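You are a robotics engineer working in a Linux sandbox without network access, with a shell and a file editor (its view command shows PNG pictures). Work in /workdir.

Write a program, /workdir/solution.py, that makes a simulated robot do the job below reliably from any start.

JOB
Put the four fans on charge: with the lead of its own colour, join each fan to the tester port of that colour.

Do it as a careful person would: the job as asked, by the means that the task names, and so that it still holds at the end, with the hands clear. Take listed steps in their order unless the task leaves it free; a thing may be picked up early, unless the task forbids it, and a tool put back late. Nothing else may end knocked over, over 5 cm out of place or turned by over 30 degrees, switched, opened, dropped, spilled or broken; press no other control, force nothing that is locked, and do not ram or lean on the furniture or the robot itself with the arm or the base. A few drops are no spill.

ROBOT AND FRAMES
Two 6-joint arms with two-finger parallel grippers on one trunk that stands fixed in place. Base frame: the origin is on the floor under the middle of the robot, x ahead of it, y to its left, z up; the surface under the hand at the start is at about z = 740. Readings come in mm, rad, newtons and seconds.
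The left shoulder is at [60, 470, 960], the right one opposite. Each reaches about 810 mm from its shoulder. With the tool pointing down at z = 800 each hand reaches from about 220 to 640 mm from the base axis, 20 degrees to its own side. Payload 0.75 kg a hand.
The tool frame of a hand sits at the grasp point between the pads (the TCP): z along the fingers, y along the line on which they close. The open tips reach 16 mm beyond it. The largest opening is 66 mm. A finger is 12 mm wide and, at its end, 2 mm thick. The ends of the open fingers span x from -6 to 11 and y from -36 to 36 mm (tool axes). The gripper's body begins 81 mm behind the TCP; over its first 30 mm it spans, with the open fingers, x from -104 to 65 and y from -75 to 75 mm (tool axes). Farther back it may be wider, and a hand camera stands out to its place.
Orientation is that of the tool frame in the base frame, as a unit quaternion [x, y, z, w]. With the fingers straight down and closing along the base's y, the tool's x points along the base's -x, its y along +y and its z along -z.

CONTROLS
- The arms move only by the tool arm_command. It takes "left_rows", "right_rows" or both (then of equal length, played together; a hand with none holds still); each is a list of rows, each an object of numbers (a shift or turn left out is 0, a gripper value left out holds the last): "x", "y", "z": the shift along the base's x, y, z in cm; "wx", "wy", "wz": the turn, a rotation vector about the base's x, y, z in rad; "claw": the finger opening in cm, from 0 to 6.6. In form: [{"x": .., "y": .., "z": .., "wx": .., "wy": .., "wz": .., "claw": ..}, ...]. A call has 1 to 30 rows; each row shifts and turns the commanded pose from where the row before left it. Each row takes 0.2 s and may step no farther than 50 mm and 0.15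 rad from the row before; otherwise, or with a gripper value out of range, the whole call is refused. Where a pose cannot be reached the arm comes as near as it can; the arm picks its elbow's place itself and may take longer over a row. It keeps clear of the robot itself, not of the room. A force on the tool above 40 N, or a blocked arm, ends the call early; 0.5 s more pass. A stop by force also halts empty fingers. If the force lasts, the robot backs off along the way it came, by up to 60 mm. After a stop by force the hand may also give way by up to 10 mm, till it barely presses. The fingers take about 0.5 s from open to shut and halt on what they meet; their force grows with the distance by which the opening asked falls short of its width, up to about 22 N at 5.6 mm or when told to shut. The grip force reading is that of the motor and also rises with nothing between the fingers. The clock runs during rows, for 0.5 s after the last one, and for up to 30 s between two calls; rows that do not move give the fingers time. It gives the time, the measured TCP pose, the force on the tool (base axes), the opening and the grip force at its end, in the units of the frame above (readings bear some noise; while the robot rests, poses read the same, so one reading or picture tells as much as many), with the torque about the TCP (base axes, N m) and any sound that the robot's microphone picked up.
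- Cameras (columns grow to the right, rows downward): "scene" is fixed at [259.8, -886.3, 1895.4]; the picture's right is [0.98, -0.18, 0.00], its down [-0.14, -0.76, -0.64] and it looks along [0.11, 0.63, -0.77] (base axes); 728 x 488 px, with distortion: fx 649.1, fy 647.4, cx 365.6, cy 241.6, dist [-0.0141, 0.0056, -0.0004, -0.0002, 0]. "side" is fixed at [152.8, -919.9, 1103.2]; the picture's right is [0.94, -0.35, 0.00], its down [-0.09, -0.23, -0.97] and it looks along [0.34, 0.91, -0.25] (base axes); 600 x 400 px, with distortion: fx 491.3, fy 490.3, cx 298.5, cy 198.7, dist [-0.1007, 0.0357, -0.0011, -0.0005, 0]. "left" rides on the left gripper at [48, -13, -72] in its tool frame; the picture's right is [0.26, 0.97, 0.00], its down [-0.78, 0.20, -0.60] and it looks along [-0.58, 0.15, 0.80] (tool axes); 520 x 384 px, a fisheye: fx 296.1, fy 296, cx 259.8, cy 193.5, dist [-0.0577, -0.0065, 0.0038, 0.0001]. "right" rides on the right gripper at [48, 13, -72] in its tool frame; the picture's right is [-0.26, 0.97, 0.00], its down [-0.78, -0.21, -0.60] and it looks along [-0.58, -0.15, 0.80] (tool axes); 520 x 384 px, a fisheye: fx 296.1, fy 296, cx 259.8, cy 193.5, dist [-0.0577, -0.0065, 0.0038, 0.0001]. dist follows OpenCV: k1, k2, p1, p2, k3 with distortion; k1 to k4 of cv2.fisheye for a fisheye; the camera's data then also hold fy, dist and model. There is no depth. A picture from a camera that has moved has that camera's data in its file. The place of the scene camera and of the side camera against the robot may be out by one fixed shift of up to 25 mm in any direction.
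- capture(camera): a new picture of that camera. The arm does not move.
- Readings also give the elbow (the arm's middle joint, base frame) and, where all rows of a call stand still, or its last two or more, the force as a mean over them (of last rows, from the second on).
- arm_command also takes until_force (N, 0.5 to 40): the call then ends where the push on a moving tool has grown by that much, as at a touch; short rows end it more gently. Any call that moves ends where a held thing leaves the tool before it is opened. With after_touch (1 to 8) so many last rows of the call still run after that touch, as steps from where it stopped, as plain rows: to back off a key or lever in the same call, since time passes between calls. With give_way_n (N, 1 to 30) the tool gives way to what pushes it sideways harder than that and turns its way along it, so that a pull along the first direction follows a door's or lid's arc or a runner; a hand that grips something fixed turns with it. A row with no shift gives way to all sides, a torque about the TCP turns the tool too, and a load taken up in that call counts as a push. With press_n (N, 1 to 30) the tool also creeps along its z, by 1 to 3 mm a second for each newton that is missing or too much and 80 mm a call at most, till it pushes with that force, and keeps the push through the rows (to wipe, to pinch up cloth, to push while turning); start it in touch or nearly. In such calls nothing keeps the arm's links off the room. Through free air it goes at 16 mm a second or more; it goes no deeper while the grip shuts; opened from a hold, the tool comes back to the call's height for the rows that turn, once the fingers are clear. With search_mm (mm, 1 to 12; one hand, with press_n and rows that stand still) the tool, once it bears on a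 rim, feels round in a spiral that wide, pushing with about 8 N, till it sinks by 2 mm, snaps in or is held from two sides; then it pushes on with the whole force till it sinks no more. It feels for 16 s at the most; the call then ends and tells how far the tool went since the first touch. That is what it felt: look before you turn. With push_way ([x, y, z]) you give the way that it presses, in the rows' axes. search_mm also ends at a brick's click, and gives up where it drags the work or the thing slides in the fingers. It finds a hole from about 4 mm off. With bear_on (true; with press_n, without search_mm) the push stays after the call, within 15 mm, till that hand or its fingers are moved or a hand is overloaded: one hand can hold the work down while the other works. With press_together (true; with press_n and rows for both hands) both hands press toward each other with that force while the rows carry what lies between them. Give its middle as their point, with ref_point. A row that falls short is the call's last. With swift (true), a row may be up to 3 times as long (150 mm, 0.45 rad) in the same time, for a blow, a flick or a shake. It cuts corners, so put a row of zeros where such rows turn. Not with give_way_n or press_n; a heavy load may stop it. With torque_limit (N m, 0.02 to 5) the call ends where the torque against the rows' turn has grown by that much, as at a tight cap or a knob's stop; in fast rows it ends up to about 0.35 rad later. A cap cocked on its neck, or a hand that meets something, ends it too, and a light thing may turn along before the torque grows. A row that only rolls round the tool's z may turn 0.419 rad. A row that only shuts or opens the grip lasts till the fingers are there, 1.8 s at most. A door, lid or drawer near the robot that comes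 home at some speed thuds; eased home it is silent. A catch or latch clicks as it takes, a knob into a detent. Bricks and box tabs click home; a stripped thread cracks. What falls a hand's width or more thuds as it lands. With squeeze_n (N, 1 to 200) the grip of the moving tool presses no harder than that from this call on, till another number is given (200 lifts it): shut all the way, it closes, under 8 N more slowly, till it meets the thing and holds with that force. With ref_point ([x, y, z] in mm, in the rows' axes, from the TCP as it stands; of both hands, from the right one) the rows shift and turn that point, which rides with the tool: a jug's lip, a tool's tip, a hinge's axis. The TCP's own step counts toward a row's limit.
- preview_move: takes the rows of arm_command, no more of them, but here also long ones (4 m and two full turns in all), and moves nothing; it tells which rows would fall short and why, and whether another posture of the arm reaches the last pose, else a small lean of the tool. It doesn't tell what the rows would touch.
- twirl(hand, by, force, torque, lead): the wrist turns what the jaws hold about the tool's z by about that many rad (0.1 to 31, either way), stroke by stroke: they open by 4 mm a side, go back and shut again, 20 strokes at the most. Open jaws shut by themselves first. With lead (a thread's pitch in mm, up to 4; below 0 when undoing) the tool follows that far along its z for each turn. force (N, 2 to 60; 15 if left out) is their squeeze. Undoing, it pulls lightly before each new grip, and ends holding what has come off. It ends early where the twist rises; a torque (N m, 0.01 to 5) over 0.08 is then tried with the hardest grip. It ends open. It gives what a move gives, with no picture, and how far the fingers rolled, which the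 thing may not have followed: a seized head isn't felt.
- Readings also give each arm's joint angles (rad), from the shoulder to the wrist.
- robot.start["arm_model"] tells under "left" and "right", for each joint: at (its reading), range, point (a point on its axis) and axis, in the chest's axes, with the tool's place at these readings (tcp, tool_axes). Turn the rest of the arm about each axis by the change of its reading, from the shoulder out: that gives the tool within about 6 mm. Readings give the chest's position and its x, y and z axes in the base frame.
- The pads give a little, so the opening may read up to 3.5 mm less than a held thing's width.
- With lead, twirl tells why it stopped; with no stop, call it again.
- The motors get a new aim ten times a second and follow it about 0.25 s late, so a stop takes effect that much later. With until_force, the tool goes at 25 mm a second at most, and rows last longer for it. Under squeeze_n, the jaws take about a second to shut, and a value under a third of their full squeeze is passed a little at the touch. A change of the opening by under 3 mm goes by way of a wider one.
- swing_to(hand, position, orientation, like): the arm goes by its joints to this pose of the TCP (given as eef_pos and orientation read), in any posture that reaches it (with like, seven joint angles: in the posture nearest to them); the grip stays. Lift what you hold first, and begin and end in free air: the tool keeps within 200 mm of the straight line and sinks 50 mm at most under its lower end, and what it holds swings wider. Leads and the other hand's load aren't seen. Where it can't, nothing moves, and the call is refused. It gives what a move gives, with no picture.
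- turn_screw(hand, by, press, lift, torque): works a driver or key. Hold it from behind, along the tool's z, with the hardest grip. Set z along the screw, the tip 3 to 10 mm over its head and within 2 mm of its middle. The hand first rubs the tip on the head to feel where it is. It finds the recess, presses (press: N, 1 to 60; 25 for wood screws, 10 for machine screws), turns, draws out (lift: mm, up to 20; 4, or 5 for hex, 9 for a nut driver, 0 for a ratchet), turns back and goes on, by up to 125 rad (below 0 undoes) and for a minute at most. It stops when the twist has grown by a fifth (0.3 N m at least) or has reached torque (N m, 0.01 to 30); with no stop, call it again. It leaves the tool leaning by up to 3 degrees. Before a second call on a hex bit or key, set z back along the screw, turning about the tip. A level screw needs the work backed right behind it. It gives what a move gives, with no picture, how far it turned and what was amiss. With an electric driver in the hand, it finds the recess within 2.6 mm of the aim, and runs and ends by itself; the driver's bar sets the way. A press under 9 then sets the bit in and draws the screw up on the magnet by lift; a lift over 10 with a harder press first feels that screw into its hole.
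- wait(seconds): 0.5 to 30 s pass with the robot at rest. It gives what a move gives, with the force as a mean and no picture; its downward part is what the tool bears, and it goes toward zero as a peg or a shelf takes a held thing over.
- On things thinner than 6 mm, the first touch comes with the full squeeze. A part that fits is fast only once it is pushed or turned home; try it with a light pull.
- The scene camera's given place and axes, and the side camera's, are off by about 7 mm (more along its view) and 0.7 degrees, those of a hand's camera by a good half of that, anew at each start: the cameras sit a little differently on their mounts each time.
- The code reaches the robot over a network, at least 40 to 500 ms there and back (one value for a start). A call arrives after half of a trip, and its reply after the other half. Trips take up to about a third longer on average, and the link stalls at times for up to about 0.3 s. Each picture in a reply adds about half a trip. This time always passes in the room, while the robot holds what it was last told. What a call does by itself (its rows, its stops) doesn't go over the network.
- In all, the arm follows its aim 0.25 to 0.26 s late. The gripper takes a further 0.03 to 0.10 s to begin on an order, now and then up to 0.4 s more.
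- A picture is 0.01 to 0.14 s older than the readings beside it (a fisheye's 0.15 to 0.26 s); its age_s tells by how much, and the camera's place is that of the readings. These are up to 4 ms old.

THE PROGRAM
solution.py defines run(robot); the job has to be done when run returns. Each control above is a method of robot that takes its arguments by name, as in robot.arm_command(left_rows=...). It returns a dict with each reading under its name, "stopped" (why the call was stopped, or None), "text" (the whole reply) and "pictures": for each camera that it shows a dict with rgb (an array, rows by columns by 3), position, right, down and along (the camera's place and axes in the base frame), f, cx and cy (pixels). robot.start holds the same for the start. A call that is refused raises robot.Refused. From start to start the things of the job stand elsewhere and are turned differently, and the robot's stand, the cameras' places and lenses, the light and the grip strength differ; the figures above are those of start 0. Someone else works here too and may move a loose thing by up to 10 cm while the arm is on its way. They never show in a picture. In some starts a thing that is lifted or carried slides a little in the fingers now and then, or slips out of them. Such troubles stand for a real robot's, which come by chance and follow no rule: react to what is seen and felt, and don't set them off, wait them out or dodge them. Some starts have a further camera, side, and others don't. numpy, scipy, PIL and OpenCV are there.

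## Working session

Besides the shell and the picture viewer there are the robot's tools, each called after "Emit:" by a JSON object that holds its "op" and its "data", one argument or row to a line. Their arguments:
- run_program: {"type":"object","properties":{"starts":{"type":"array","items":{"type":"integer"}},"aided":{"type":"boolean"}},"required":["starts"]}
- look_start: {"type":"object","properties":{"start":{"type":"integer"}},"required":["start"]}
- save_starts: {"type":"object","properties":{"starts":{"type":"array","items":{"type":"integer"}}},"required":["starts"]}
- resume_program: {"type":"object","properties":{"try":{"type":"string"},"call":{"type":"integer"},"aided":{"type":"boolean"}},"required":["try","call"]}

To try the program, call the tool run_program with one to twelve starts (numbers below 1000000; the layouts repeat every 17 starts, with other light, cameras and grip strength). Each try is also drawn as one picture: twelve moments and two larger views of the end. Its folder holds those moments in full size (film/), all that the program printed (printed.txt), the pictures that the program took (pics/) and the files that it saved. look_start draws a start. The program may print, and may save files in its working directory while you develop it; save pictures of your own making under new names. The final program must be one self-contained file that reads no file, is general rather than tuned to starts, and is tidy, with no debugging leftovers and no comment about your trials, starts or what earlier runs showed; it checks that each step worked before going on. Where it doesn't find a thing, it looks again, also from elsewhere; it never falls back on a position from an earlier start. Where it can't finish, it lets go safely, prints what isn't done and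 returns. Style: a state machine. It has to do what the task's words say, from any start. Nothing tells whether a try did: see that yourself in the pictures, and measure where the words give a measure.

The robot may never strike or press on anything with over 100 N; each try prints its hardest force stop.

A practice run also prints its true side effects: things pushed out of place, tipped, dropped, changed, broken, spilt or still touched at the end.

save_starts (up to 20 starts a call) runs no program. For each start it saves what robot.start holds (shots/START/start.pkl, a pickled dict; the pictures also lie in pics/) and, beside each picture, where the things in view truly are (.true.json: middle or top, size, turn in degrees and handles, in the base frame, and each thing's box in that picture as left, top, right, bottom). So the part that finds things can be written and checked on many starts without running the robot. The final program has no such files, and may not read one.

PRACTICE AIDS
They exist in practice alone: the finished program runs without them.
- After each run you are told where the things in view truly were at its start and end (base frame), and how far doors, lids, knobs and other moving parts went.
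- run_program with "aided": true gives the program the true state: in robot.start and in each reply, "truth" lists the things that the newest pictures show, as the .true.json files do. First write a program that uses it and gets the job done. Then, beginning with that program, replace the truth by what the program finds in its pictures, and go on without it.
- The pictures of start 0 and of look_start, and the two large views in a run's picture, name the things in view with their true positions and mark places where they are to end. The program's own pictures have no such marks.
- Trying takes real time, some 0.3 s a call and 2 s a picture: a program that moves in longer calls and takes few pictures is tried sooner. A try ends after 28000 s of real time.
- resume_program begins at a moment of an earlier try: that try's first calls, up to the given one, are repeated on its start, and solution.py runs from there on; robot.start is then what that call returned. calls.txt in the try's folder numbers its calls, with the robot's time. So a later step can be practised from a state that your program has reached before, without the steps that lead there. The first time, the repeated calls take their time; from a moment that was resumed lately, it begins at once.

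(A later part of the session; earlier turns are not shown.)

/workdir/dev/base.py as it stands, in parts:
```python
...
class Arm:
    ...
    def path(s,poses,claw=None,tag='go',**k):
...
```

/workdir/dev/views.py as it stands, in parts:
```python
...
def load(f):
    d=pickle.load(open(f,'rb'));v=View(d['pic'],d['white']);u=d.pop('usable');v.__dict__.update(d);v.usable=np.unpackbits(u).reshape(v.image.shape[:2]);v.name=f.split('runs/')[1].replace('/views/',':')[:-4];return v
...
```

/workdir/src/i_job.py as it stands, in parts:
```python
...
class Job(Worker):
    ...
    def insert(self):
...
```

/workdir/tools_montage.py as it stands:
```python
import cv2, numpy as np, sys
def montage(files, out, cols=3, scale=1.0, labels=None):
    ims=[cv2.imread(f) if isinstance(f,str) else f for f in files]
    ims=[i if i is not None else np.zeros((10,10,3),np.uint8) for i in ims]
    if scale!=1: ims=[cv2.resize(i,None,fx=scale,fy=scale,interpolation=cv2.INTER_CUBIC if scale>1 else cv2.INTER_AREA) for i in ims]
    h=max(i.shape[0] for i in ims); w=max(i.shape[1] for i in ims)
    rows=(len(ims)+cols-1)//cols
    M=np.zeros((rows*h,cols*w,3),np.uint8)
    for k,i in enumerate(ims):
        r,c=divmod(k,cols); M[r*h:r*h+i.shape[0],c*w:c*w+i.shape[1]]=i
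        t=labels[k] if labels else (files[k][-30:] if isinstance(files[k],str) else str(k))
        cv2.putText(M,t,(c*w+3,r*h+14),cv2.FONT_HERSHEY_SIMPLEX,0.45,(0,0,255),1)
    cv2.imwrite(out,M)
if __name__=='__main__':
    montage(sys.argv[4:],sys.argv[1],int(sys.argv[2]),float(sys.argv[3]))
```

Emit:
{"op": "run_program", "data": {
  "starts": [120,122,125,126,130,119,121,123,128,133]
}}

```text
start 120: the program ran to its end; ended at 734 s after 584 calls; force stops 0; side effects: none; picture: runs/047_start120/film.png
truly, at the start (base frame, mm): purple lead middle [278.0, 438.0, 742.0]; purple wide plug middle [398.0, 459.0, 744.0], turned -92.0 degrees; purple narrow plug middle [395.0, 411.0, 744.0], turned -92.0 degrees; green lead middle [601.0, 107.0, 743.0]; green wide plug middle [608.0, 231.0, 744.0], turned -47.0 degrees; green narrow plug middle [632.0, 193.0, 744.0], turned -52.0 degrees; yellow lead middle [266.0, -92.0, 741.0]; yellow wide plug middle [387.0, -107.0, 744.0], turned -109.0 degrees; yellow narrow plug middle [370.0, -152.0, 744.0], turned -109.0 degrees; blue lead middle [455.0, -390.0, 742.0]; blue wide plug middle [551.0, -314.0, 744.0], turned -63.0 degrees; blue narrow plug middle [571.0, -357.0, 744.0], turned -63.0 degrees; hand fan middle [555.0, 209.0, 898.0], turned -90.0 degrees; hand fan middle [555.0, -109.0, 898.0], turned -90.0 degrees; hand fan middle [555.0, 103.0, 898.0], turned -90.0 degrees; hand fan middle [555.0, -3.0, 898.0], turned -90.0 degrees
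truly, at the end (base frame, mm): purple lead middle [405.0, 186.0, 791.0]; purple wide plug middle [448.0, 92.0, 771.0], turned -90.0 degrees; purple narrow plug middle [511.0, 209.0, 870.0], turned -90.0 degrees; green lead middle [407.0, 165.0, 813.0]; green wide plug middle [447.0, 175.0, 771.0], turned 90.0 degrees; green narrow plug middle [511.0, 103.0, 871.0], turned 91.0 degrees; yellow lead middle [390.0, -30.0, 784.0]; yellow wide plug middle [448.0, -75.0, 771.0], turned -90.0 degrees; yellow narrow plug middle [512.0, -3.0, 870.0], turned -90.0 degrees; blue lead middle [385.0, -87.0, 788.0]; blue wide plug middle [447.0, 8.0, 771.0], turned -90.0 degrees; blue narrow plug middle [511.0, -109.0, 871.0], turned -90.0 degrees; hand fan middle [555.0, 209.0, 898.0], turned -90.0 degrees

start 122: the program ran to its end; ended at 924 s after 667 calls; force stops 0; side effects: none; picture: runs/047_start122/film.png
truly, at the start (base frame, mm): purple lead middle [402.0, 535.0, 742.0]; purple wide plug middle [515.0, 491.0, 744.0], turned -122.0 degrees; purple narrow plug middle [489.0, 451.0, 744.0], turned -122.0 degrees; green lead middle [564.0, 321.0, 743.0]; green wide plug middle [631.0, 260.0, 744.0], turned -114.0 degrees; green narrow plug middle [611.0, 216.0, 744.0], turned -114.0 degrees; yellow lead middle [382.0, -181.0, 742.0]; yellow wide plug middle [502.0, -198.0, 744.0], turned -103.0 degrees; yellow narrow plug middle [493.0, -212.0, 744.0], turned -102.0 degrees; blue lead middle [454.0, -292.0, 742.0]; blue wide plug middle [565.0, -343.0, 744.0], turned -125.0 degrees; blue narrow plug middle [535.0, -381.0, 744.0], turned -128.0 degrees; hand fan middle [555.0, -109.0, 898.0], turned -90.0 degrees; hand fan middle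 [555.0, -3.0, 898.0], turned -90.0 degrees; hand fan middle [555.0, 209.0, 898.0], turned -90.0 degrees; hand fan middle [555.0, 103.0, 898.0], turned -90.0 degrees
truly, at the end (base frame, mm): purple lead middle [399.0, 194.0, 783.0]; purple wide plug middle [447.0, 92.0, 771.0], turned -90.0 degrees; purple narrow plug middle [511.0, 210.0, 871.0], turned 90.0 degrees; green lead middle [414.0, 170.0, 797.0]; green wide plug middle [447.0, 175.0, 771.0], turned -90.0 degrees; green narrow plug middle [511.0, 103.0, 870.0], turned -91.0 degrees; yellow lead middle [378.0, -13.0, 808.0]; yellow wide plug middle [447.0, -75.0, 770.0], turned -90.0 degrees; yellow narrow plug middle [511.0, -3.0, 871.0], turned -90.0 degrees; blue lead middle [385.0, -88.0, 791.0]; blue wide plug middle [447.0, 8.0, 771.0], turned -90.0 degrees; blue narrow plug middle [511.0, -109.0, 871.0], turned -90.0 degrees; hand fan middle [555.0, 209.0, 898.0], turned -90.0 degrees

start 125: the program ran to its end; ended at 1208 s after 846 calls; force stops 0; side effects: none; picture: runs/047_start125/film.png
truly, at the start (base frame, mm): purple lead middle [404.0, 399.0, 742.0]; purple wide plug middle [511.0, 414.0, 744.0], turned -72.0 degrees; purple narrow plug middle [525.0, 368.0, 744.0], turned -72.0 degrees; green lead middle [296.0, 319.0, 742.0]; green wide plug middle [407.0, 370.0, 744.0], turned -77.0 degrees; green narrow plug middle [417.0, 323.0, 744.0], turned -77.0 degrees; yellow lead middle [272.0, -277.0, 742.0]; yellow wide plug middle [370.0, -205.0, 744.0], turned -64.0 degrees; yellow narrow plug middle [389.0, -249.0, 744.0], turned -65.0 degrees; blue lead middle [334.0, -341.0, 742.0]; blue wide plug middle [453.0, -317.0, 744.0], turned -90.0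 degrees; blue narrow plug middle [452.0, -365.0, 744.0], turned -90.0 degrees; hand fan middle [455.0, -109.0, 898.0], turned -90.0 degrees; hand fan middle [455.0, -3.0, 898.0], turned -90.0 degrees; hand fan middle [455.0, 209.0, 898.0], turned -90.0 degrees; hand fan middle [455.0, 103.0, 898.0], turned -90.0 degrees
truly, at the end (base frame, mm): purple lead middle [315.0, 195.0, 781.0]; purple wide plug middle [347.0, 92.0, 771.0], turned -90.0 degrees; purple narrow plug middle [411.0, 209.0, 870.0], turned -89.0 degrees; green lead middle [283.0, 151.0, 810.0]; green wide plug middle [347.0, 175.0, 771.0], turned -90.0 degrees; green narrow plug middle [411.0, 104.0, 871.0], turned -92.0 degrees; yellow lead middle [294.0, -1.0, 797.0]; yellow wide plug middle [347.0, -75.0, 771.0], turned -90.0 degrees; yellow narrow plug middle [411.0, -3.0, 872.0], turned -91.0 degrees; blue lead middle [288.0, -87.0, 784.0]; blue wide plug middle [347.0, 8.0, 771.0], turned -90.0 degrees; blue narrow plug middle [411.0, -109.0, 871.0], turned -90.0 degrees; hand fan middle [455.0, 209.0, 898.0], turned -90.0 degrees

start 126: the program ran to its end; ended at 730 s after 560 calls; force stops 0; side effects: none; picture: runs/047_start126/film.png
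truly, at the start (base frame, mm): purple lead middle [338.0, 607.0, 742.0]; purple wide plug middle [450.0, 560.0, 744.0], turned -124.0 degrees; purple narrow plug middle [422.0, 521.0, 744.0], turned -124.0 degrees; green lead middle [419.0, 478.0, 742.0]; green wide plug middle [540.0, 504.0, 744.0], turned -94.0 degrees; green narrow plug middle [535.0, 456.0, 744.0], turned -94.0 degrees; yellow lead middle [279.0, -175.0, 743.0]; yellow wide plug middle [371.0, -95.0, 744.0], turned -60.0 degrees; yellow narrow plug middle [394.0, -137.0, 745.0], turned -60.0 degrees; blue lead middle [417.0, -150.0, 742.0]; blue wide plug middle [538.0, -137.0, 744.0], turned -95.0 degrees; blue narrow plug middle [533.0, -185.0, 744.0], turned -95.0 degrees; hand fan middle [505.0, -9.0, 898.0], turned -90.0 degrees; hand fan middle [505.0, 97.0, 898.0], turned -90.0 degrees; hand fan middle [505.0, 309.0, 898.0], turned -90.0 degrees; hand fan middle [505.0, 203.0, 898.0], turned -90.0 degrees
truly, at the end (base frame, mm): purple lead middle [364.0, 282.0, 785.0]; purple wide plug middle [398.0, 192.0, 771.0], turned -90.0 degrees; purple narrow plug middle [462.0, 309.0, 870.0], turned -90.0 degrees; green lead middle [363.0, 247.0, 787.0]; green wide plug middle [397.0, 275.0, 771.0], turned -90.0 degrees; green narrow plug middle [461.0, 203.0, 871.0], turned -90.0 degrees; yellow lead middle [333.0, 91.0, 804.0]; yellow wide plug middle [398.0, 25.0, 771.0], turned -90.0 degrees; yellow narrow plug middle [462.0, 97.0, 871.0], turned -90.0 degrees; blue lead middle [339.0, 6.0, 789.0]; blue wide plug middle [397.0, 108.0, 771.0], turned -90.0 degrees; blue narrow plug middle [461.0, -9.0, 870.0], turned -90.0 degrees; hand fan middle [505.0, 309.0, 898.0], turned -90.0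 degrees; hand fan middle [505.0, 203.0, 898.0], turned -90.0 degrees

start 130: the program ran to its end; ended at 632 s after 475 calls; force stops 0; side effects: none; picture: runs/047_start130/film.png
truly, at the start (base frame, mm): purple lead middle [402.0, 539.0, 742.0]; purple wide plug middle [522.0, 521.0, 744.0], turned -110.0 degrees; purple narrow plug middle [505.0, 476.0, 744.0], turned -110.0 degrees; green lead middle [279.0, 266.0, 742.0]; green wide plug middle [400.0, 281.0, 744.0], turned -94.0 degrees; green narrow plug middle [395.0, 234.0, 744.0], turned -94.0 degrees; yellow lead middle [284.0, -131.0, 742.0]; yellow wide plug middle [390.0, -71.0, 744.0], turned -72.0 degrees; yellow narrow plug middle [404.0, -117.0, 744.0], turned -72.0 degrees; blue lead middle [448.0, -269.0, 742.0]; blue wide plug middle [557.0, -217.0, 744.0], turned -76.0 degrees; blue narrow plug middle [568.0, -264.0, 744.0], turned -76.0 degrees; hand fan middle [555.0, 259.0, 898.0], turned -90.0 degrees; hand fan middle [555.0, -59.0, 898.0], turned -90.0 degrees; hand fan middle [555.0, 47.0, 898.0], turned -90.0 degrees; hand fan middle [555.0, 153.0, 898.0], turned -90.0 degrees
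truly, at the end (base frame, mm): purple lead middle [408.0, 238.0, 789.0]; purple wide plug middle [447.0, 142.0, 771.0], turned -90.0 degrees; purple narrow plug middle [512.0, 259.0, 871.0], turned -89.0 degrees; green lead middle [399.0, 153.0, 805.0]; green wide plug middle [447.0, 225.0, 770.0], turned -89.0 degrees; green narrow plug middle [512.0, 153.0, 871.0], turned 90.0 degrees; yellow lead middle [397.0, 40.0, 787.0]; yellow wide plug middle [447.0, -25.0, 771.0], turned -91.0 degrees; yellow narrow plug middle [512.0, 47.0, 871.0], turned -90.0 degrees; blue lead middle [382.0, -31.0, 790.0]; blue wide plug middle [446.0, 58.0, 771.0], turned -90.0 degrees; blue narrow plug middle [511.0, -59.0, 871.0], turned -91.0 degrees; hand fan middle [555.0, 259.0, 898.0], turned -90.0 degrees

start 119: the program ran to its end; ended at 974 s after 710 calls; force stops 3, the hardest at 40 N; side effects: none; picture: runs/047_start119/film.png
truly, at the start (base frame, mm): purple lead middle [317.0, 387.0, 742.0]; purple wide plug middle [434.0, 418.0, 744.0], turned -86.0 degrees; purple narrow plug middle [436.0, 370.0, 744.0], turned -86.0 degrees; green lead middle [428.0, 239.0, 742.0]; green wide plug middle [514.0, 325.0, 744.0], turned -56.0 degrees; green narrow plug middle [540.0, 285.0, 744.0], turned -56.0 degrees; yellow lead middle [291.0, -244.0, 742.0]; yellow wide plug middle [370.0, -151.0, 744.0], turned -52.0 degrees; yellow narrow plug middle [399.0, -190.0, 744.0], turned -52.0 degrees; blue lead middle [512.0, -359.0, 742.0]; blue wide plug middle [629.0, -393.0, 744.0], turned -118.0 degrees; blue narrow plug middle [606.0, -435.0, 744.0], turned -118.0 degrees; hand fan middle [555.0, -53.0, 898.0], turned -90.0 degrees;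 hand fan middle [555.0, 159.0, 898.0], turned -90.0 degrees; hand fan middle [555.0, -159.0, 898.0], turned -90.0 degrees; hand fan middle [555.0, 53.0, 898.0], turned -90.0 degrees
truly, at the end (base frame, mm): purple lead middle [405.0, 135.0, 790.0]; purple wide plug middle [448.0, 42.0, 771.0], turned -90.0 degrees; purple narrow plug middle [512.0, 159.0, 871.0], turned -90.0 degrees; green lead middle [434.0, 112.0, 809.0]; green wide plug middle [447.0, 125.0, 771.0], turned -90.0 degrees; green narrow plug middle [511.0, 53.0, 871.0], turned 90.0 degrees; yellow lead middle [391.0, -73.0, 786.0]; yellow wide plug middle [447.0, -125.0, 771.0], turned -91.0 degrees; yellow narrow plug middle [512.0, -53.0, 870.0], turned -90.0 degrees; blue lead middle [385.0, -134.0, 789.0]; blue wide plug middle [448.0, -42.0, 771.0], turned -90.0 degrees; blue narrow plug middle [512.0, -158.0, 871.0], turned -91.0 degrees

start 121: the program ran to its end; ended at 966 s after 734 calls; force stops 0; side effects: none; picture: runs/047_start121/film.png
truly, at the start (base frame, mm): purple lead middle [334.0, 394.0, 742.0]; purple wide plug middle [415.0, 485.0, 744.0], turned -53.0 degrees; purple narrow plug middle [443.0, 446.0, 744.0], turned -53.0 degrees; green lead middle [535.0, 348.0, 742.0]; green wide plug middle [634.0, 294.0, 744.0], turned -115.0 degrees; green narrow plug middle [612.0, 251.0, 744.0], turned -115.0 degrees; yellow lead middle [315.0, -213.0, 742.0]; yellow wide plug middle [424.0, -159.0, 744.0], turned -75.0 degrees; yellow narrow plug middle [435.0, -206.0, 744.0], turned -75.0 degrees; blue lead middle [477.0, -435.0, 742.0]; blue wide plug middle [554.0, -341.0, 744.0], turned -51.0 degrees; blue narrow plug middle [583.0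, -379.0, 744.0], turned -51.0 degrees; hand fan middle [555.0, -109.0, 898.0], turned -90.0 degrees; hand fan middle [555.0, -3.0, 898.0], turned -90.0 degrees; hand fan middle [555.0, 209.0, 898.0], turned -90.0 degrees; hand fan middle [555.0, 103.0, 898.0], turned -90.0 degrees
truly, at the end (base frame, mm): purple lead middle [386.0, 193.0, 801.0]; purple wide plug middle [447.0, 92.0, 771.0], turned -90.0 degrees; purple narrow plug middle [510.0, 209.0, 871.0], turned 90.0 degrees; green lead middle [411.0, 125.0, 819.0]; green wide plug middle [446.0, 176.0, 771.0], turned 86.0 degrees; green narrow plug middle [511.0, 103.0, 871.0], turned 90.0 degrees; yellow lead middle [385.0, -3.0, 800.0]; yellow wide plug middle [447.0, -75.0, 771.0], turned -90.0 degrees; yellow narrow plug middle [511.0, -3.0, 869.0], turned -90.0 degrees; blue lead middle [387.0, -88.0, 788.0]; blue wide plug middle [448.0, 8.0, 771.0], turned -90.0 degrees; blue narrow plug middle [510.0, -109.0, 871.0], turned -90.0 degrees; hand fan middle [555.0, 209.0, 898.0], turned -90.0 degrees

start 123: the program ran to its end; ended at 1237 s after 712 calls; force stops 0; side effects: none; picture: runs/047_start123/film.png
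truly, at the start (base frame, mm): purple lead middle [488.0, 443.0, 742.0]; purple wide plug middle [605.0, 474.0, 744.0], turned -86.0 degrees; purple narrow plug middle [607.0, 426.0, 744.0], turned -86.0 degrees; green lead middle [497.0, 329.0, 742.0]; green wide plug middle [612.0, 371.0, 744.0], turned -82.0 degrees; green narrow plug middle [618.0, 323.0, 744.0], turned -82.0 degrees; yellow lead middle [323.0, -176.0, 742.0]; yellow wide plug middle [438.0, -215.0, 744.0], turned -120.0 degrees; yellow narrow plug middle [413.0, -256.0, 744.0], turned -120.0 degrees; blue lead middle [373.0, -395.0, 742.0]; blue wide plug middle [470.0, -321.0, 744.0], turned -64.0 degrees; blue narrow plug middle [490.0, -365.0, 744.0], turned -64.0 degrees; hand fan middle [555.0, -109.0, 898.0], turned -90.0 degrees; hand fan middle [555.0, -3.0, 898.0], turned -90.0 degrees; hand fan middle [555.0, 209.0, 898.0], turned -90.0 degrees; hand fan middle [555.0, 103.0, 898.0], turned -90.0 degrees
truly, at the end (base frame, mm): purple lead middle [487.0, 181.0, 833.0]; purple wide plug middle [447.0, 92.0, 771.0], turned -89.0 degrees; purple narrow plug middle [512.0, 210.0, 871.0], turned 89.0 degrees; green lead middle [429.0, 168.0, 799.0]; green wide plug middle [447.0, 175.0, 771.0], turned -90.0 degrees; green narrow plug middle [511.0, 103.0, 871.0], turned 90.0 degrees; yellow lead middle [381.0, -7.0, 808.0]; yellow wide plug middle [447.0, -75.0, 771.0], turned -90.0 degrees; yellow narrow plug middle [512.0, -3.0, 871.0], turned -90.0 degrees; blue lead middle [385.0, -87.0, 790.0]; blue wide plug middle [448.0, 8.0, 771.0], turned -90.0 degrees; blue narrow plug middle [511.0, -109.0, 870.0], turned -90.0 degrees; hand fan middle [555.0, 209.0, 898.0], turned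 -91.0 degrees

start 128: the program ran to its end; ended at 562 s after 493 calls; force stops 0; side effects: none; picture: runs/047_start128/film.png
truly, at the start (base frame, mm): purple lead middle [450.0, 517.0, 742.0]; purple wide plug middle [571.0, 512.0, 744.0], turned -104.0 degrees; purple narrow plug middle [559.0, 465.0, 744.0], turned -104.0 degrees; green lead middle [288.0, 271.0, 742.0]; green wide plug middle [410.0, 274.0, 744.0], turned -100.0 degrees; green narrow plug middle [400.0, 227.0, 744.0], turned -100.0 degrees; yellow lead middle [359.0, -206.0, 742.0]; yellow wide plug middle [467.0, -151.0, 744.0], turned -74.0 degrees; yellow narrow plug middle [479.0, -197.0, 744.0], turned -74.0 degrees; blue lead middle [305.0, -386.0, 742.0]; blue wide plug middle [385.0, -296.0, 744.0], turned -53.0 degrees; blue narrow plug middle [413.0, -335.0, 744.0], turned -53.0 degrees; hand fan middle [555.0, 259.0, 898.0], turned -90.0 degrees; hand fan middle [555.0, 153.0, 898.0], turned -90.0 degrees; hand fan middle [555.0, -59.0, 898.0], turned -90.0 degrees; hand fan middle [555.0, 47.0, 898.0], turned -90.0 degrees
truly, at the end (base frame, mm): purple lead middle [412.0, 238.0, 791.0]; purple wide plug middle [447.0, 142.0, 771.0], turned -90.0 degrees; purple narrow plug middle [511.0, 259.0, 871.0], turned -90.0 degrees; green lead middle [399.0, 154.0, 805.0]; green wide plug middle [447.0, 225.0, 771.0], turned -90.0 degrees; green narrow plug middle [512.0, 153.0, 871.0], turned 90.0 degrees; yellow lead middle [382.0, 44.0, 806.0]; yellow wide plug middle [448.0, -25.0, 771.0], turned -90.0 degrees; yellow narrow plug middle [511.0, 48.0, 870.0], turned -89.0 degrees; blue lead middle [390.0, -39.0, 785.0]; blue wide plug middle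 [447.0, 58.0, 771.0], turned -90.0 degrees; blue narrow plug middle [511.0, -59.0, 870.0], turned -90.0 degrees; hand fan middle [555.0, 259.0, 898.0], turned -90.0 degrees

start 133: the program ran to its end; ended at 503 s after 406 calls; force stops 0; side effects: none; picture: runs/047_start133/film.png
truly, at the start (base frame, mm): purple lead middle [515.0, 378.0, 742.0]; purple wide plug middle [624.0, 325.0, 744.0], turned -127.0 degrees; purple narrow plug middle [594.0, 287.0, 744.0], turned -127.0 degrees; green lead middle [324.0, 237.0, 742.0]; green wide plug middle [444.0, 218.0, 744.0], turned -110.0 degrees; green narrow plug middle [426.0, 173.0, 744.0], turned -110.0 degrees; yellow lead middle [468.0, -303.0, 742.0]; yellow wide plug middle [592.0, -302.0, 744.0], turned -125.0 degrees; yellow narrow plug middle [564.0, -341.0, 744.0], turned -125.0 degrees; blue lead middle [330.0, -458.0, 742.0]; blue wide plug middle [443.0, -414.0, 744.0], turned -80.0 degrees; blue narrow plug middle [450.0, -461.0, 744.0], turned -80.0 degrees; hand fan middle [555.0, 109.0, 898.0], turned -90.0 degrees; hand fan middle [555.0, 3.0, 898.0], turned -90.0 degrees; hand fan middle [555.0, -103.0, 898.0], turned -90.0 degrees; hand fan middle [555.0, -209.0, 898.0], turned -90.0 degrees
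truly, at the end (base frame, mm): purple lead middle [390.0, 61.0, 826.0]; purple wide plug middle [448.0, -8.0, 771.0], turned -90.0 degrees; purple narrow plug middle [511.0, 109.0, 871.0], turned 91.0 degrees; green lead middle [381.0, 36.0, 837.0]; green wide plug middle [448.0, 75.0, 771.0], turned -90.0 degrees; green narrow plug middle [511.0, 3.0, 871.0], turned -90.0 degrees; yellow lead middle [390.0, -172.0, 844.0]; yellow wide plug middle [447.0, -175.0, 771.0], turned -90.0 degrees; yellow narrow plug middle [510.0, -104.0, 872.0], turned -90.0 degrees; blue lead middle [383.0, -178.0, 785.0]; blue wide plug middle [447.0, -92.0, 771.0], turned -90.0 degrees; blue narrow plug middle [511.0, -209.0, 870.0], turned -90.0 degrees; hand fan middle [555.0, -209.0, 898.0], turned -90.0 degrees
```

```bash
cd /workdir && cp final.py old/final_v1.py && ls runs/047_start119 && head -5 runs/047_start119/calls.txt && grep -n -i "stop\|force" runs/047_start119/calls.txt | head; cat runs/047_start119/printed.txt | head; ls runs/047_start119/pics | wc -l; ls runs/047_start119/film; du -sh runs; df -h /workdir | tail -1
```

```text
calls.txt
film
film.png
pics
printed.txt
solution.py
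1 0.1 s preview_move
2 3.1 s arm_command
3 3.2 s preview_move
4 6.3 s arm_command
5 7.5 s arm_command
196
00_0s.png
01_39s.png
02_81s.png
03_124s.png
04_176s.png
05_247s.png
06_305s.png
07_420s.png
08_583s.png
09_721s.png
10_844s.png
11_974s.png
6.7G	runs
/dev/vda        252G  8.3G   73G  11% /
```

View /workdir/runs/047_start121/film.png

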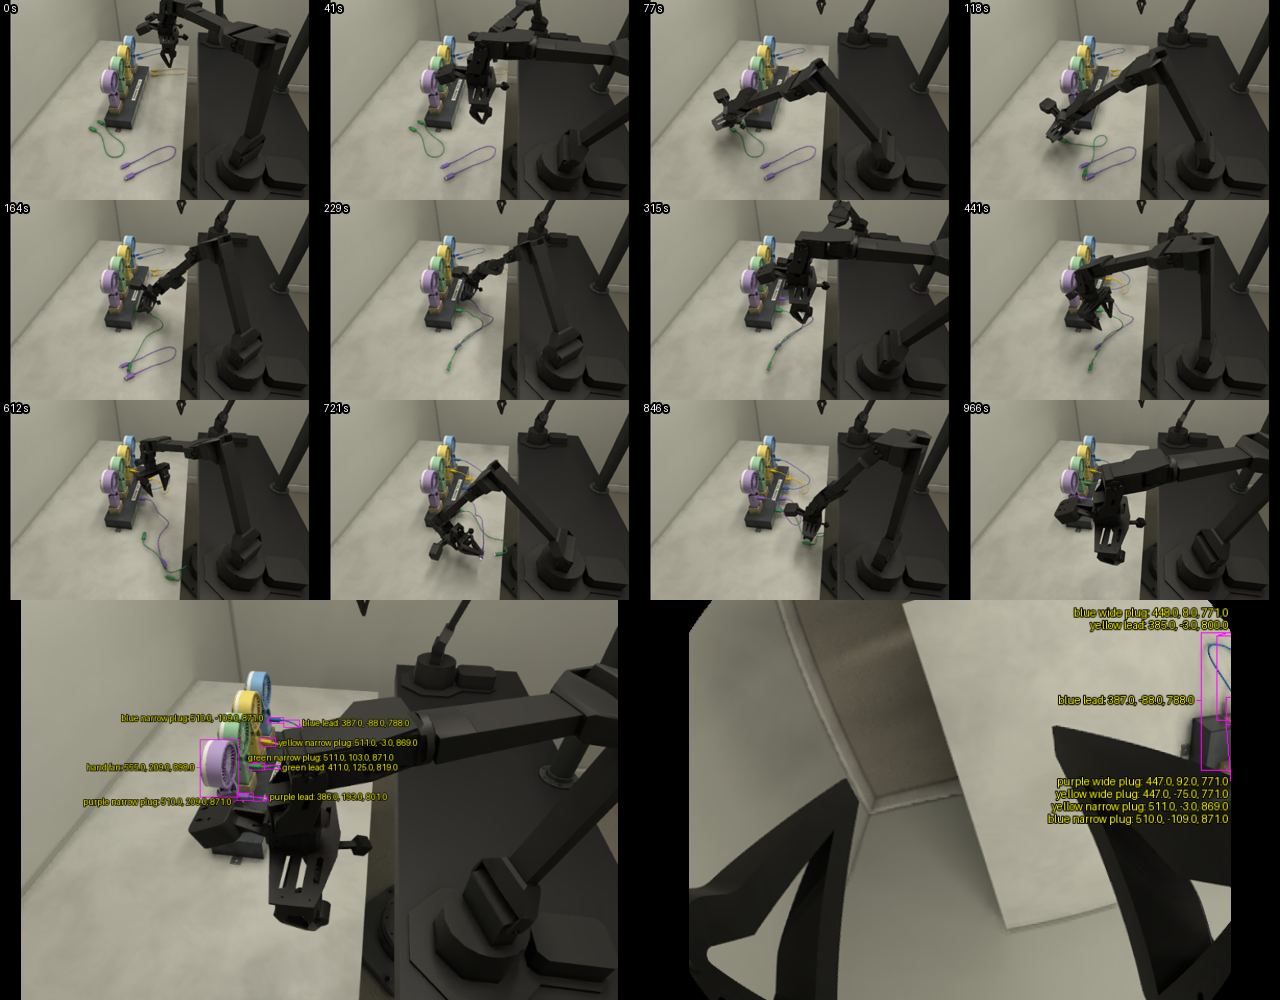

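```bash
cd /workdir && ls runs/047_start121/pics | tail -8; tail -25 runs/047_start121/calls.txt | tr '\n' ';'; echo; awk '{print $4,$5,$6,$7,$8}' runs/047_start119/calls.txt | sort | uniq -c; ls runs/047_start119/pics | grep png | tr '\n' ' '; cat dev/crop.py
```

```text
759_left.json
759_left.png
763_left.json
763_left.png
781_left.json
781_left.png
786_right.json
786_right.png
710 940.5 s arm_command;711 941.4 s arm_command;712 943.0 s arm_command;713 944.6 s arm_command;714 946.1 s arm_command;715 947.7 s arm_command;716 947.8 s preview_move;717 949.5 s arm_command;718 950.8 s arm_command;719 950.8 s preview_move;720 952.0 s arm_command;721 952.0 s preview_move;722 953.0 s arm_command;723 953.1 s preview_move;724 954.7 s arm_command;725 954.8 s capture;726 955.0 s preview_move;727 957.6 s arm_command;728 957.7 s preview_move;729 960.7 s arm_command;730 960.7 s capture;731 961.0 s preview_move;732 962.5 s arm_command;733 962.7 s preview_move;734 966.3 s arm_command;
    414 arm_command    
     94 capture    
    202 preview_move    
000_left.png 000_right.png 000_scene.png 000_side.png 007_left.png 009_left.png 013_left.png 016_left.png 019_left.png 023_left.png 026_left.png 031_right.png 033_right.png 037_right.png 040_right.png 044_right.png 047_right.png 053_left.png 057_left.png 060_left.png 066_right.png 070_right.png 076_left.png 081_left.png 091_left.png 095_left.png 116_left.png 122_left.png 132_left.png 136_left.png 160_right.png 165_right.png 174_right.png 178_right.png 197_right.png 204_right.png 213_right.png 217_right.png 236_right.png 241_left.png 246_right.png 253_right.png 262_right.png 266_right.png 284_right.png 286_right.png 291_right.png 294_right.png 300_right.png 309_right.png 313_right.png 333_left.png 339_left.png 347_left.png 351_left.png 369_left.png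 376_left.png 384_left.png 397_left.png 400_left.png 406_left.png 415_left.png 421_left.png 450_left.png 453_left.png 465_left.png 473_left.png 490_left.png 493_left.png 504_left.png 513_left.png 521_left.png 532_left.png 535_left.png 547_left.png 550_left.png 562_left.png 571_left.png 587_left.png 600_left.png 603_left.png 605_left.png 612_left.png 625_left.png 634_left.png 641_left.png 656_left.png 662_left.png 674_left.png 676_left.png 683_left.png 711_left.png 714_left.png 721_left.png 735_left.png 739_left.png 756_left.png 761_right.png import sys,glob,cv2;sys.path.insert(0,'/workdir')
from tools_montage import montage
# crop.py run cols scale x0 y0 x1 y1 calls...
d=glob.glob('/workdir/runs/%s*'%sys.argv[1])[0];cols=int(sys.argv[2]);sc=float(sys.argv[3]);x0,y0,x1,y1=map(int,sys.argv[4:8])
fs=[glob.glob('%s/dbg/%04d_*'%(d,int(n)))[0] for n in sys.argv[8:]]
montage([cv2.imread(f)[y0:y1,x0:x1] for f in fs],'/workdir/v/m.png',cols,sc,labels=[f.split('/')[-1][:-4] for f in fs])
```

```bash
cd /workdir && cat runs/047_start121/pics/781_left.json | head -c 900; python3 - <<'E'
import cv2,sys
sys.path.insert(0,'/workdir')
from tools_montage import montage
import glob
a=cv2.imread('runs/047_start121/pics/781_left.png')
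fs=sorted(glob.glob('runs/047_start119/film/*.png'))
cv2.imwrite('v/a.png',cv2.resize(a,None,fx=2.2,fy=2.2,interpolation=cv2.INTER_CUBIC))
E
awk 'NR>1{d=$2-p; if(d>8)print $0,d} {p=$2}' runs/047_start119/calls.txt
```

```text
{"position": [339.6, 145.1, 1026.2], "right": [-0.2448, 0.9685, -0.0449], "down": [0.6994, 0.2085, 0.6837], "along": [0.6715, 0.1361, -0.7284], "f": 296.1, "cx": 259.8, "cy": 193.5, "fy": 296.0, "dist": [-0.0577, -0.0065, 0.0038, 0.0001], "model": "fisheye", "age_s": 0.209}
```

View /workdir/v/a.png

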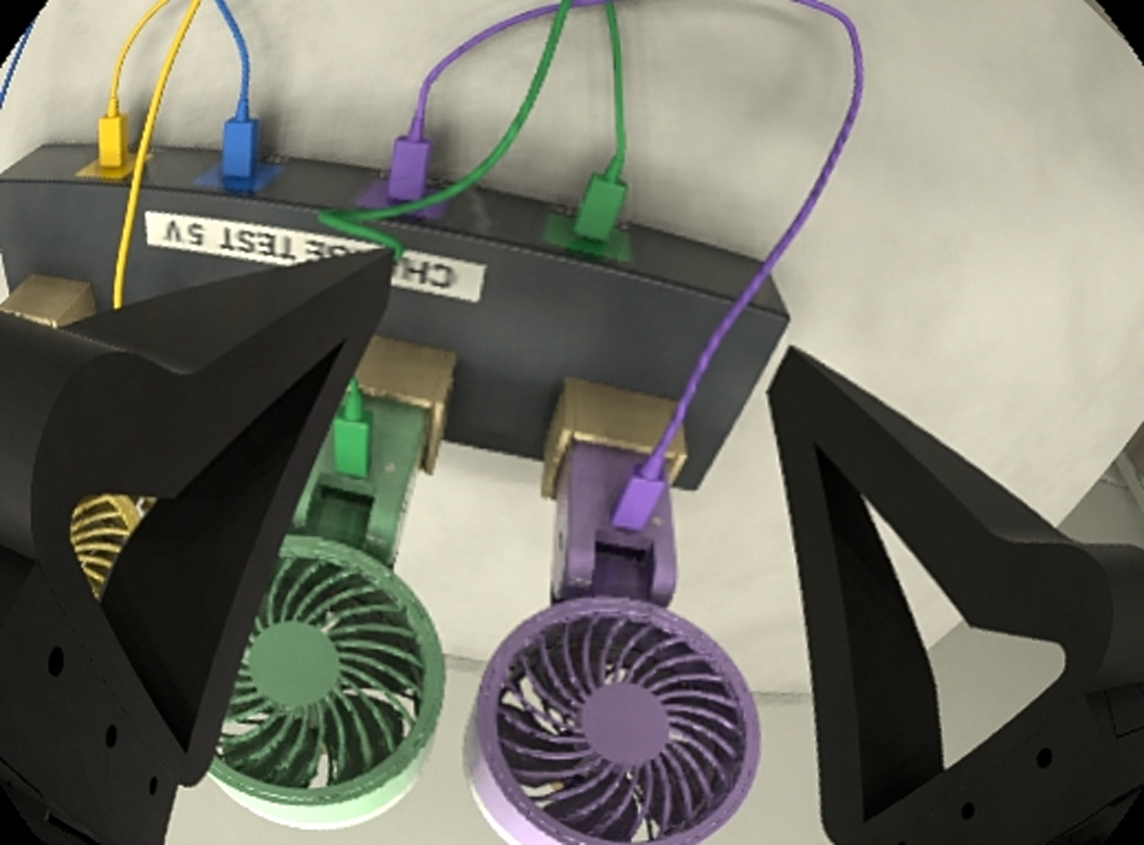

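View /workdir/runs/047_start119/film.png

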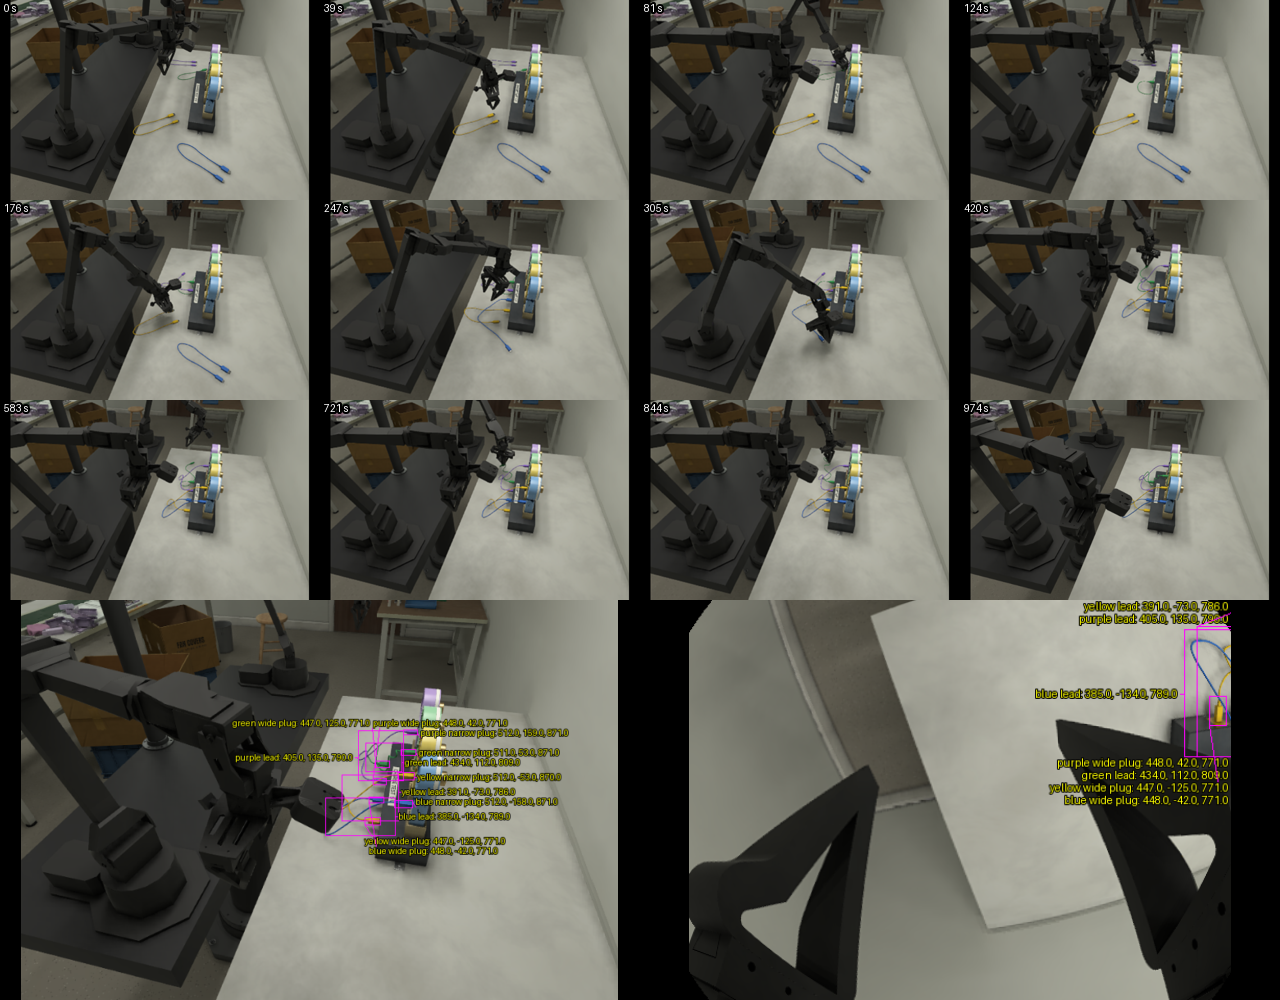

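```bash
cd /workdir && python3 - <<'E'
import cv2,sys,json,glob
sys.path.insert(0,'/workdir')
from tools_montage import montage
fs=[f for f in sorted(glob.glob('runs/047_start119/pics/*_left.png')) if int(f.split('/')[-1][:3])>330]
lab=[]
for f in fs:
    j=json.load(open(f[:-3]+'json'));p=j['position'];lab.append('%s %d,%d,%d'%(f.split('/')[-1][:3],p[0]-462,p[1],p[2]-740))
montage([cv2.imread(f) for f in fs],'v/m.png',8,0.42,labels=lab)
E
```

```text
(no output)
```

View /workdir/v/m.png

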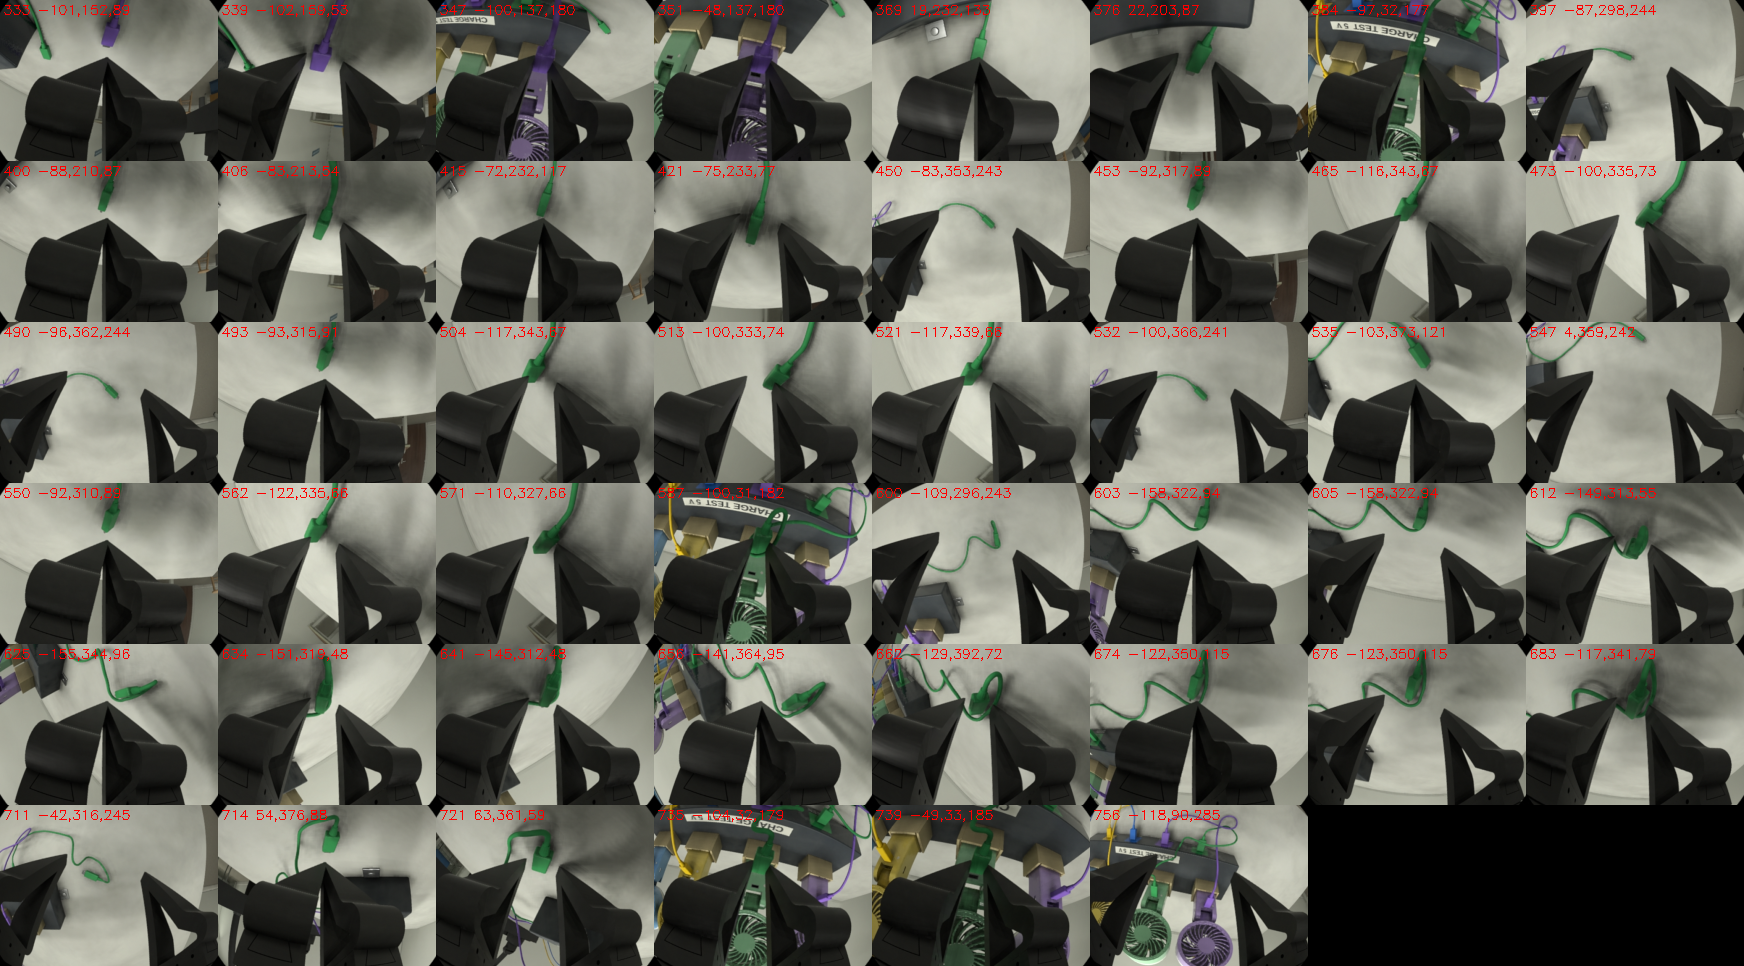

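```bash
cd /workdir && python3 - <<'E'
import glob
L=[l.split() for l in open('runs/047_start119/calls.txt')]
pics=sorted(f.split('/')[-1][:-4] for f in glob.glob('runs/047_start119/pics/*.png') if not f.split('/')[-1].startswith('000'))
k=0;p=0;s=''
for n,t,_,name in L:
    t=float(t)
    if name=='capture':s+='\n[%s:%s] '%(n,pics[k]);k+=1
    elif name=='arm_command':s+='%s:%.1f '%(n,t-p)
    p=t
print('\n'.join(s.split('\n')[50:]))
E
```

```text
[310:347_left] 312:3.2 313:1.4 
[314:351_left] 315:1.1 316:1.0 317:1.0 318:1.4 319:1.5 320:1.4 321:1.4 323:1.7 324:1.3 326:1.2 328:1.0 330:4.4 
[331:369_left] 332:2.4 333:1.0 334:1.2 336:1.8 
[337:376_left] 338:1.3 339:1.4 340:0.8 342:1.5 344:6.0 
[345:384_left] 347:3.9 349:2.4 350:1.0 351:1.5 352:1.2 354:1.4 356:3.8 
[357:397_left] 359:5.3 
[360:400_left] 361:1.5 362:1.3 364:1.7 
[365:406_left] 366:1.3 367:1.4 368:0.8 369:0.9 370:1.2 372:1.4 373:1.7 
[374:415_left] 376:1.2 377:1.2 379:1.4 
[380:421_left] 381:1.1 382:1.4 383:0.8 385:1.5 387:3.8 389:3.3 390:6.8 391:6.6 392:6.7 393:6.6 394:6.6 395:6.8 396:1.2 398:3.8 399:1.2 400:1.1 401:1.2 403:1.4 405:2.8 
[406:450_left] 408:4.2 
[409:453_left] 411:6.6 413:6.6 414:2.4 416:1.4 417:1.3 419:1.5 
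[420:465_left] 422:0.7 424:1.2 425:1.0 427:1.6 
[428:473_left] 430:0.8 432:1.4 433:1.0 435:2.3 436:1.0 437:1.0 439:1.4 441:6.6 443:4.7 
[444:490_left] 446:4.2 
[447:493_left] 449:6.6 451:6.7 452:2.4 454:1.5 455:1.2 457:1.4 
[458:504_left] 460:0.7 462:1.2 463:1.1 465:1.4 
[466:513_left] 468:0.8 470:1.3 471:1.1 473:1.4 
[474:521_left] 476:1.1 477:1.0 478:1.0 480:1.4 482:6.7 484:4.6 
[485:532_left] 487:2.4 
[488:535_left] 490:1.3 492:1.4 494:2.4 496:1.5 498:2.6 
[499:547_left] 501:4.8 
[502:550_left] 504:6.6 506:6.7 508:2.8 510:1.4 511:1.3 513:1.4 
[514:562_left] 516:1.1 518:1.3 519:1.0 521:1.4 
[522:571_left] 523:1.3 524:0.9 525:1.0 526:1.4 527:0.8 529:1.4 531:6.6 533:6.6 535:6.6 537:3.0 
[538:587_left] 540:3.8 542:2.6 543:1.2 544:1.2 545:1.2 547:1.6 549:4.9 
[550:600_left] 552:4.9 
[553:603_left] 554:2.0 
[555:605_left] 556:2.0 558:1.0 559:1.2 561:1.8 
[562:612_left] 563:1.4 564:6.1 565:0.8 566:0.8 567:1.2 569:1.5 571:6.6 573:1.5 
[574:625_left] 576:6.6 578:2.1 580:1.2 581:1.2 582:1.3 
[583:634_left] 585:1.0 587:1.2 588:1.0 589:1.2 
[590:641_left] 591:1.3 592:0.9 593:1.2 594:1.4 595:0.8 596:0.8 597:1.2 599:1.4 601:6.6 603:1.6 
[604:656_left] 606:1.4 607:1.3 609:1.7 
[610:662_left] 611:1.3 612:0.8 613:1.2 614:1.5 615:0.8 616:1.0 617:1.3 619:1.4 621:3.8 
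[622:674_left] 623:1.8 
[624:676_left] 625:1.5 627:1.0 628:1.2 630:1.6 
[631:683_left] 632:1.3 633:1.7 634:0.8 636:1.5 638:3.6 640:3.4 641:6.7 642:6.7 643:6.6 644:6.6 645:6.7 646:6.7 647:1.3 649:3.8 650:1.2 651:1.0 652:1.2 654:1.3 656:3.1 
[657:711_left] 659:5.2 
[660:714_left] 661:1.9 663:1.0 664:1.2 666:1.5 
[667:721_left] 668:1.3 669:0.8 671:1.5 672:1.4 673:0.8 675:1.4 677:6.6 679:3.5 
[680:735_left] 682:3.3 683:1.4 
[684:739_left] 685:1.3 686:1.0 687:1.0 688:1.9 689:1.8 690:1.8 691:1.8 693:2.0 694:1.0 696:1.2 698:1.1 700:1.9 
[701:756_left] 703:2.8 705:2.7 
[706:761_right] 708:1.6 710:3.3 
```

```bash
cd /workdir && cat > solution.py <<'E'
def run(robot):
    s=robot.start
    print(s['text'][:700])
    print({k:s[k] for k in s if k.startswith('left') or k in('stopped',)})
E
```

```text
(no output)
```

Emit:
{"op": "resume_program", "data": {
  "try": "047_start119",
  "call": 435
}}

```text
start 119: the program ran to its end; ended at 567 s after 0 calls; force stops 2, the hardest at 40 N; side effects: none; picture: runs/048_start119/film.png
truly, at the start (base frame, mm): purple lead middle [317.0, 387.0, 742.0]; purple wide plug middle [434.0, 418.0, 744.0], turned -86.0 degrees; purple narrow plug middle [436.0, 370.0, 744.0], turned -86.0 degrees; green lead middle [428.0, 239.0, 742.0]; green wide plug middle [514.0, 325.0, 744.0], turned -56.0 degrees; green narrow plug middle [540.0, 285.0, 744.0], turned -56.0 degrees; yellow lead middle [291.0, -244.0, 742.0]; yellow wide plug middle [370.0, -151.0, 744.0], turned -52.0 degrees; yellow narrow plug middle [399.0, -190.0, 744.0], turned -52.0 degrees; blue lead middle [512.0, -359.0, 742.0]; blue wide plug middle [629.0, -393.0, 744.0], turned -118.0 degrees; blue narrow plug middle [606.0, -435.0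, 744.0], turned -118.0 degrees; hand fan middle [555.0, -53.0, 898.0], turned -90.0 degrees; hand fan middle [555.0, 159.0, 898.0], turned -90.0 degrees; hand fan middle [555.0, -159.0, 898.0], turned -90.0 degrees; hand fan middle [555.0, 53.0, 898.0], turned -90.0 degrees
truly, at the end (base frame, mm): purple lead middle [403.0, 134.0, 792.0]; purple wide plug middle [448.0, 42.0, 771.0], turned -90.0 degrees; purple narrow plug middle [512.0, 159.0, 870.0], turned -90.0 degrees; green lead middle [419.0, 216.0, 747.0]; green wide plug middle [447.0, 126.0, 771.0], turned -91.0 degrees; green narrow plug middle [424.0, 391.0, 748.0], turned -46.0 degrees; yellow lead middle [391.0, -73.0, 786.0]; yellow wide plug middle [447.0, -125.0, 771.0], turned -91.0 degrees; yellow narrow plug middle [512.0, -53.0, 870.0], turned -90.0 degrees; blue lead middle [385.0, -134.0, 789.0]; blue wide plug middle [448.0, -42.0, 771.0], turned -90.0 degrees; blue narrow plug middle [512.0, -158.0, 871.0], turned -91.0 degrees; hand fan middle [555.0, 159.0, 898.0], turned -90.0 degrees; hand fan middle [555.0, -159.0, 898.0], turned -91.0 degrees; hand fan middle [555.0, 53.0, 898.0], turned -90.0 degrees; hand fan middle [555.0, -53.0, 898.0], turned -90.0 degrees
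clock: 567.1
left_eef_pos: [400.0, 388.8, 761.2]
left_orientation: [-0.504, 0.778, -0.202, 0.317]
left_ft_force: [-2.2, 0.4, 2.6]
left_wrist_torque: [-0.03, -0.03, -0.03]
left_width: 22.6
left_finger_force: 0.1
left_joint angles: [0.387, 0.457, 0.0, 2.581, -2.702, 0.675, -2.063]
left_elbow: [233.6, 400.1, 1203.4]
right_eef_pos: [307.6, -406.0, 1051.2]
right_orientation: [-0.011, 1.0, 0.016, -0.016]
right_ft_force: [0.6, 0.0, -0.5]
right_wrist_torque: [0.0, -0.02, -0.02]
right_width: 66.1
right_finger_force: 0.2
right_joint angles: [0.223, -0.323, 0.0, 1.937, 0.037, 1.555, 0.201]
right_elbow: [22.6, -475.4, 1262.5]
left joints allow a turn about the tool's z of: [0.873, -5.061]
chest position
{'stopped': 'stopped in row 4 (left hand): the force on the tool passed its limit at 40 N (the readings are from after the stop); the commanded pose is now the measured one', 'left_eef_pos': [400.0, 388.8, 761.2], 'left_orientation': [-0.504, 0.778, -0.202, 0.317], 'left_ft_force': [-2.2, 0.4, 2.6], 'left_wrist_torque': [-0.03, -0.03, -0.03], 'left_width': 22.6, 'left_finger_force': 0.1, 'left_joint angles': [0.387, 0.457, 0.0, 2.581, -2.702, 0.675, -2.063], 'left_elbow': [233.6, 400.1, 1203.4], "left joints allow a turn about the tool's z of": [0.873, -5.061]}
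```

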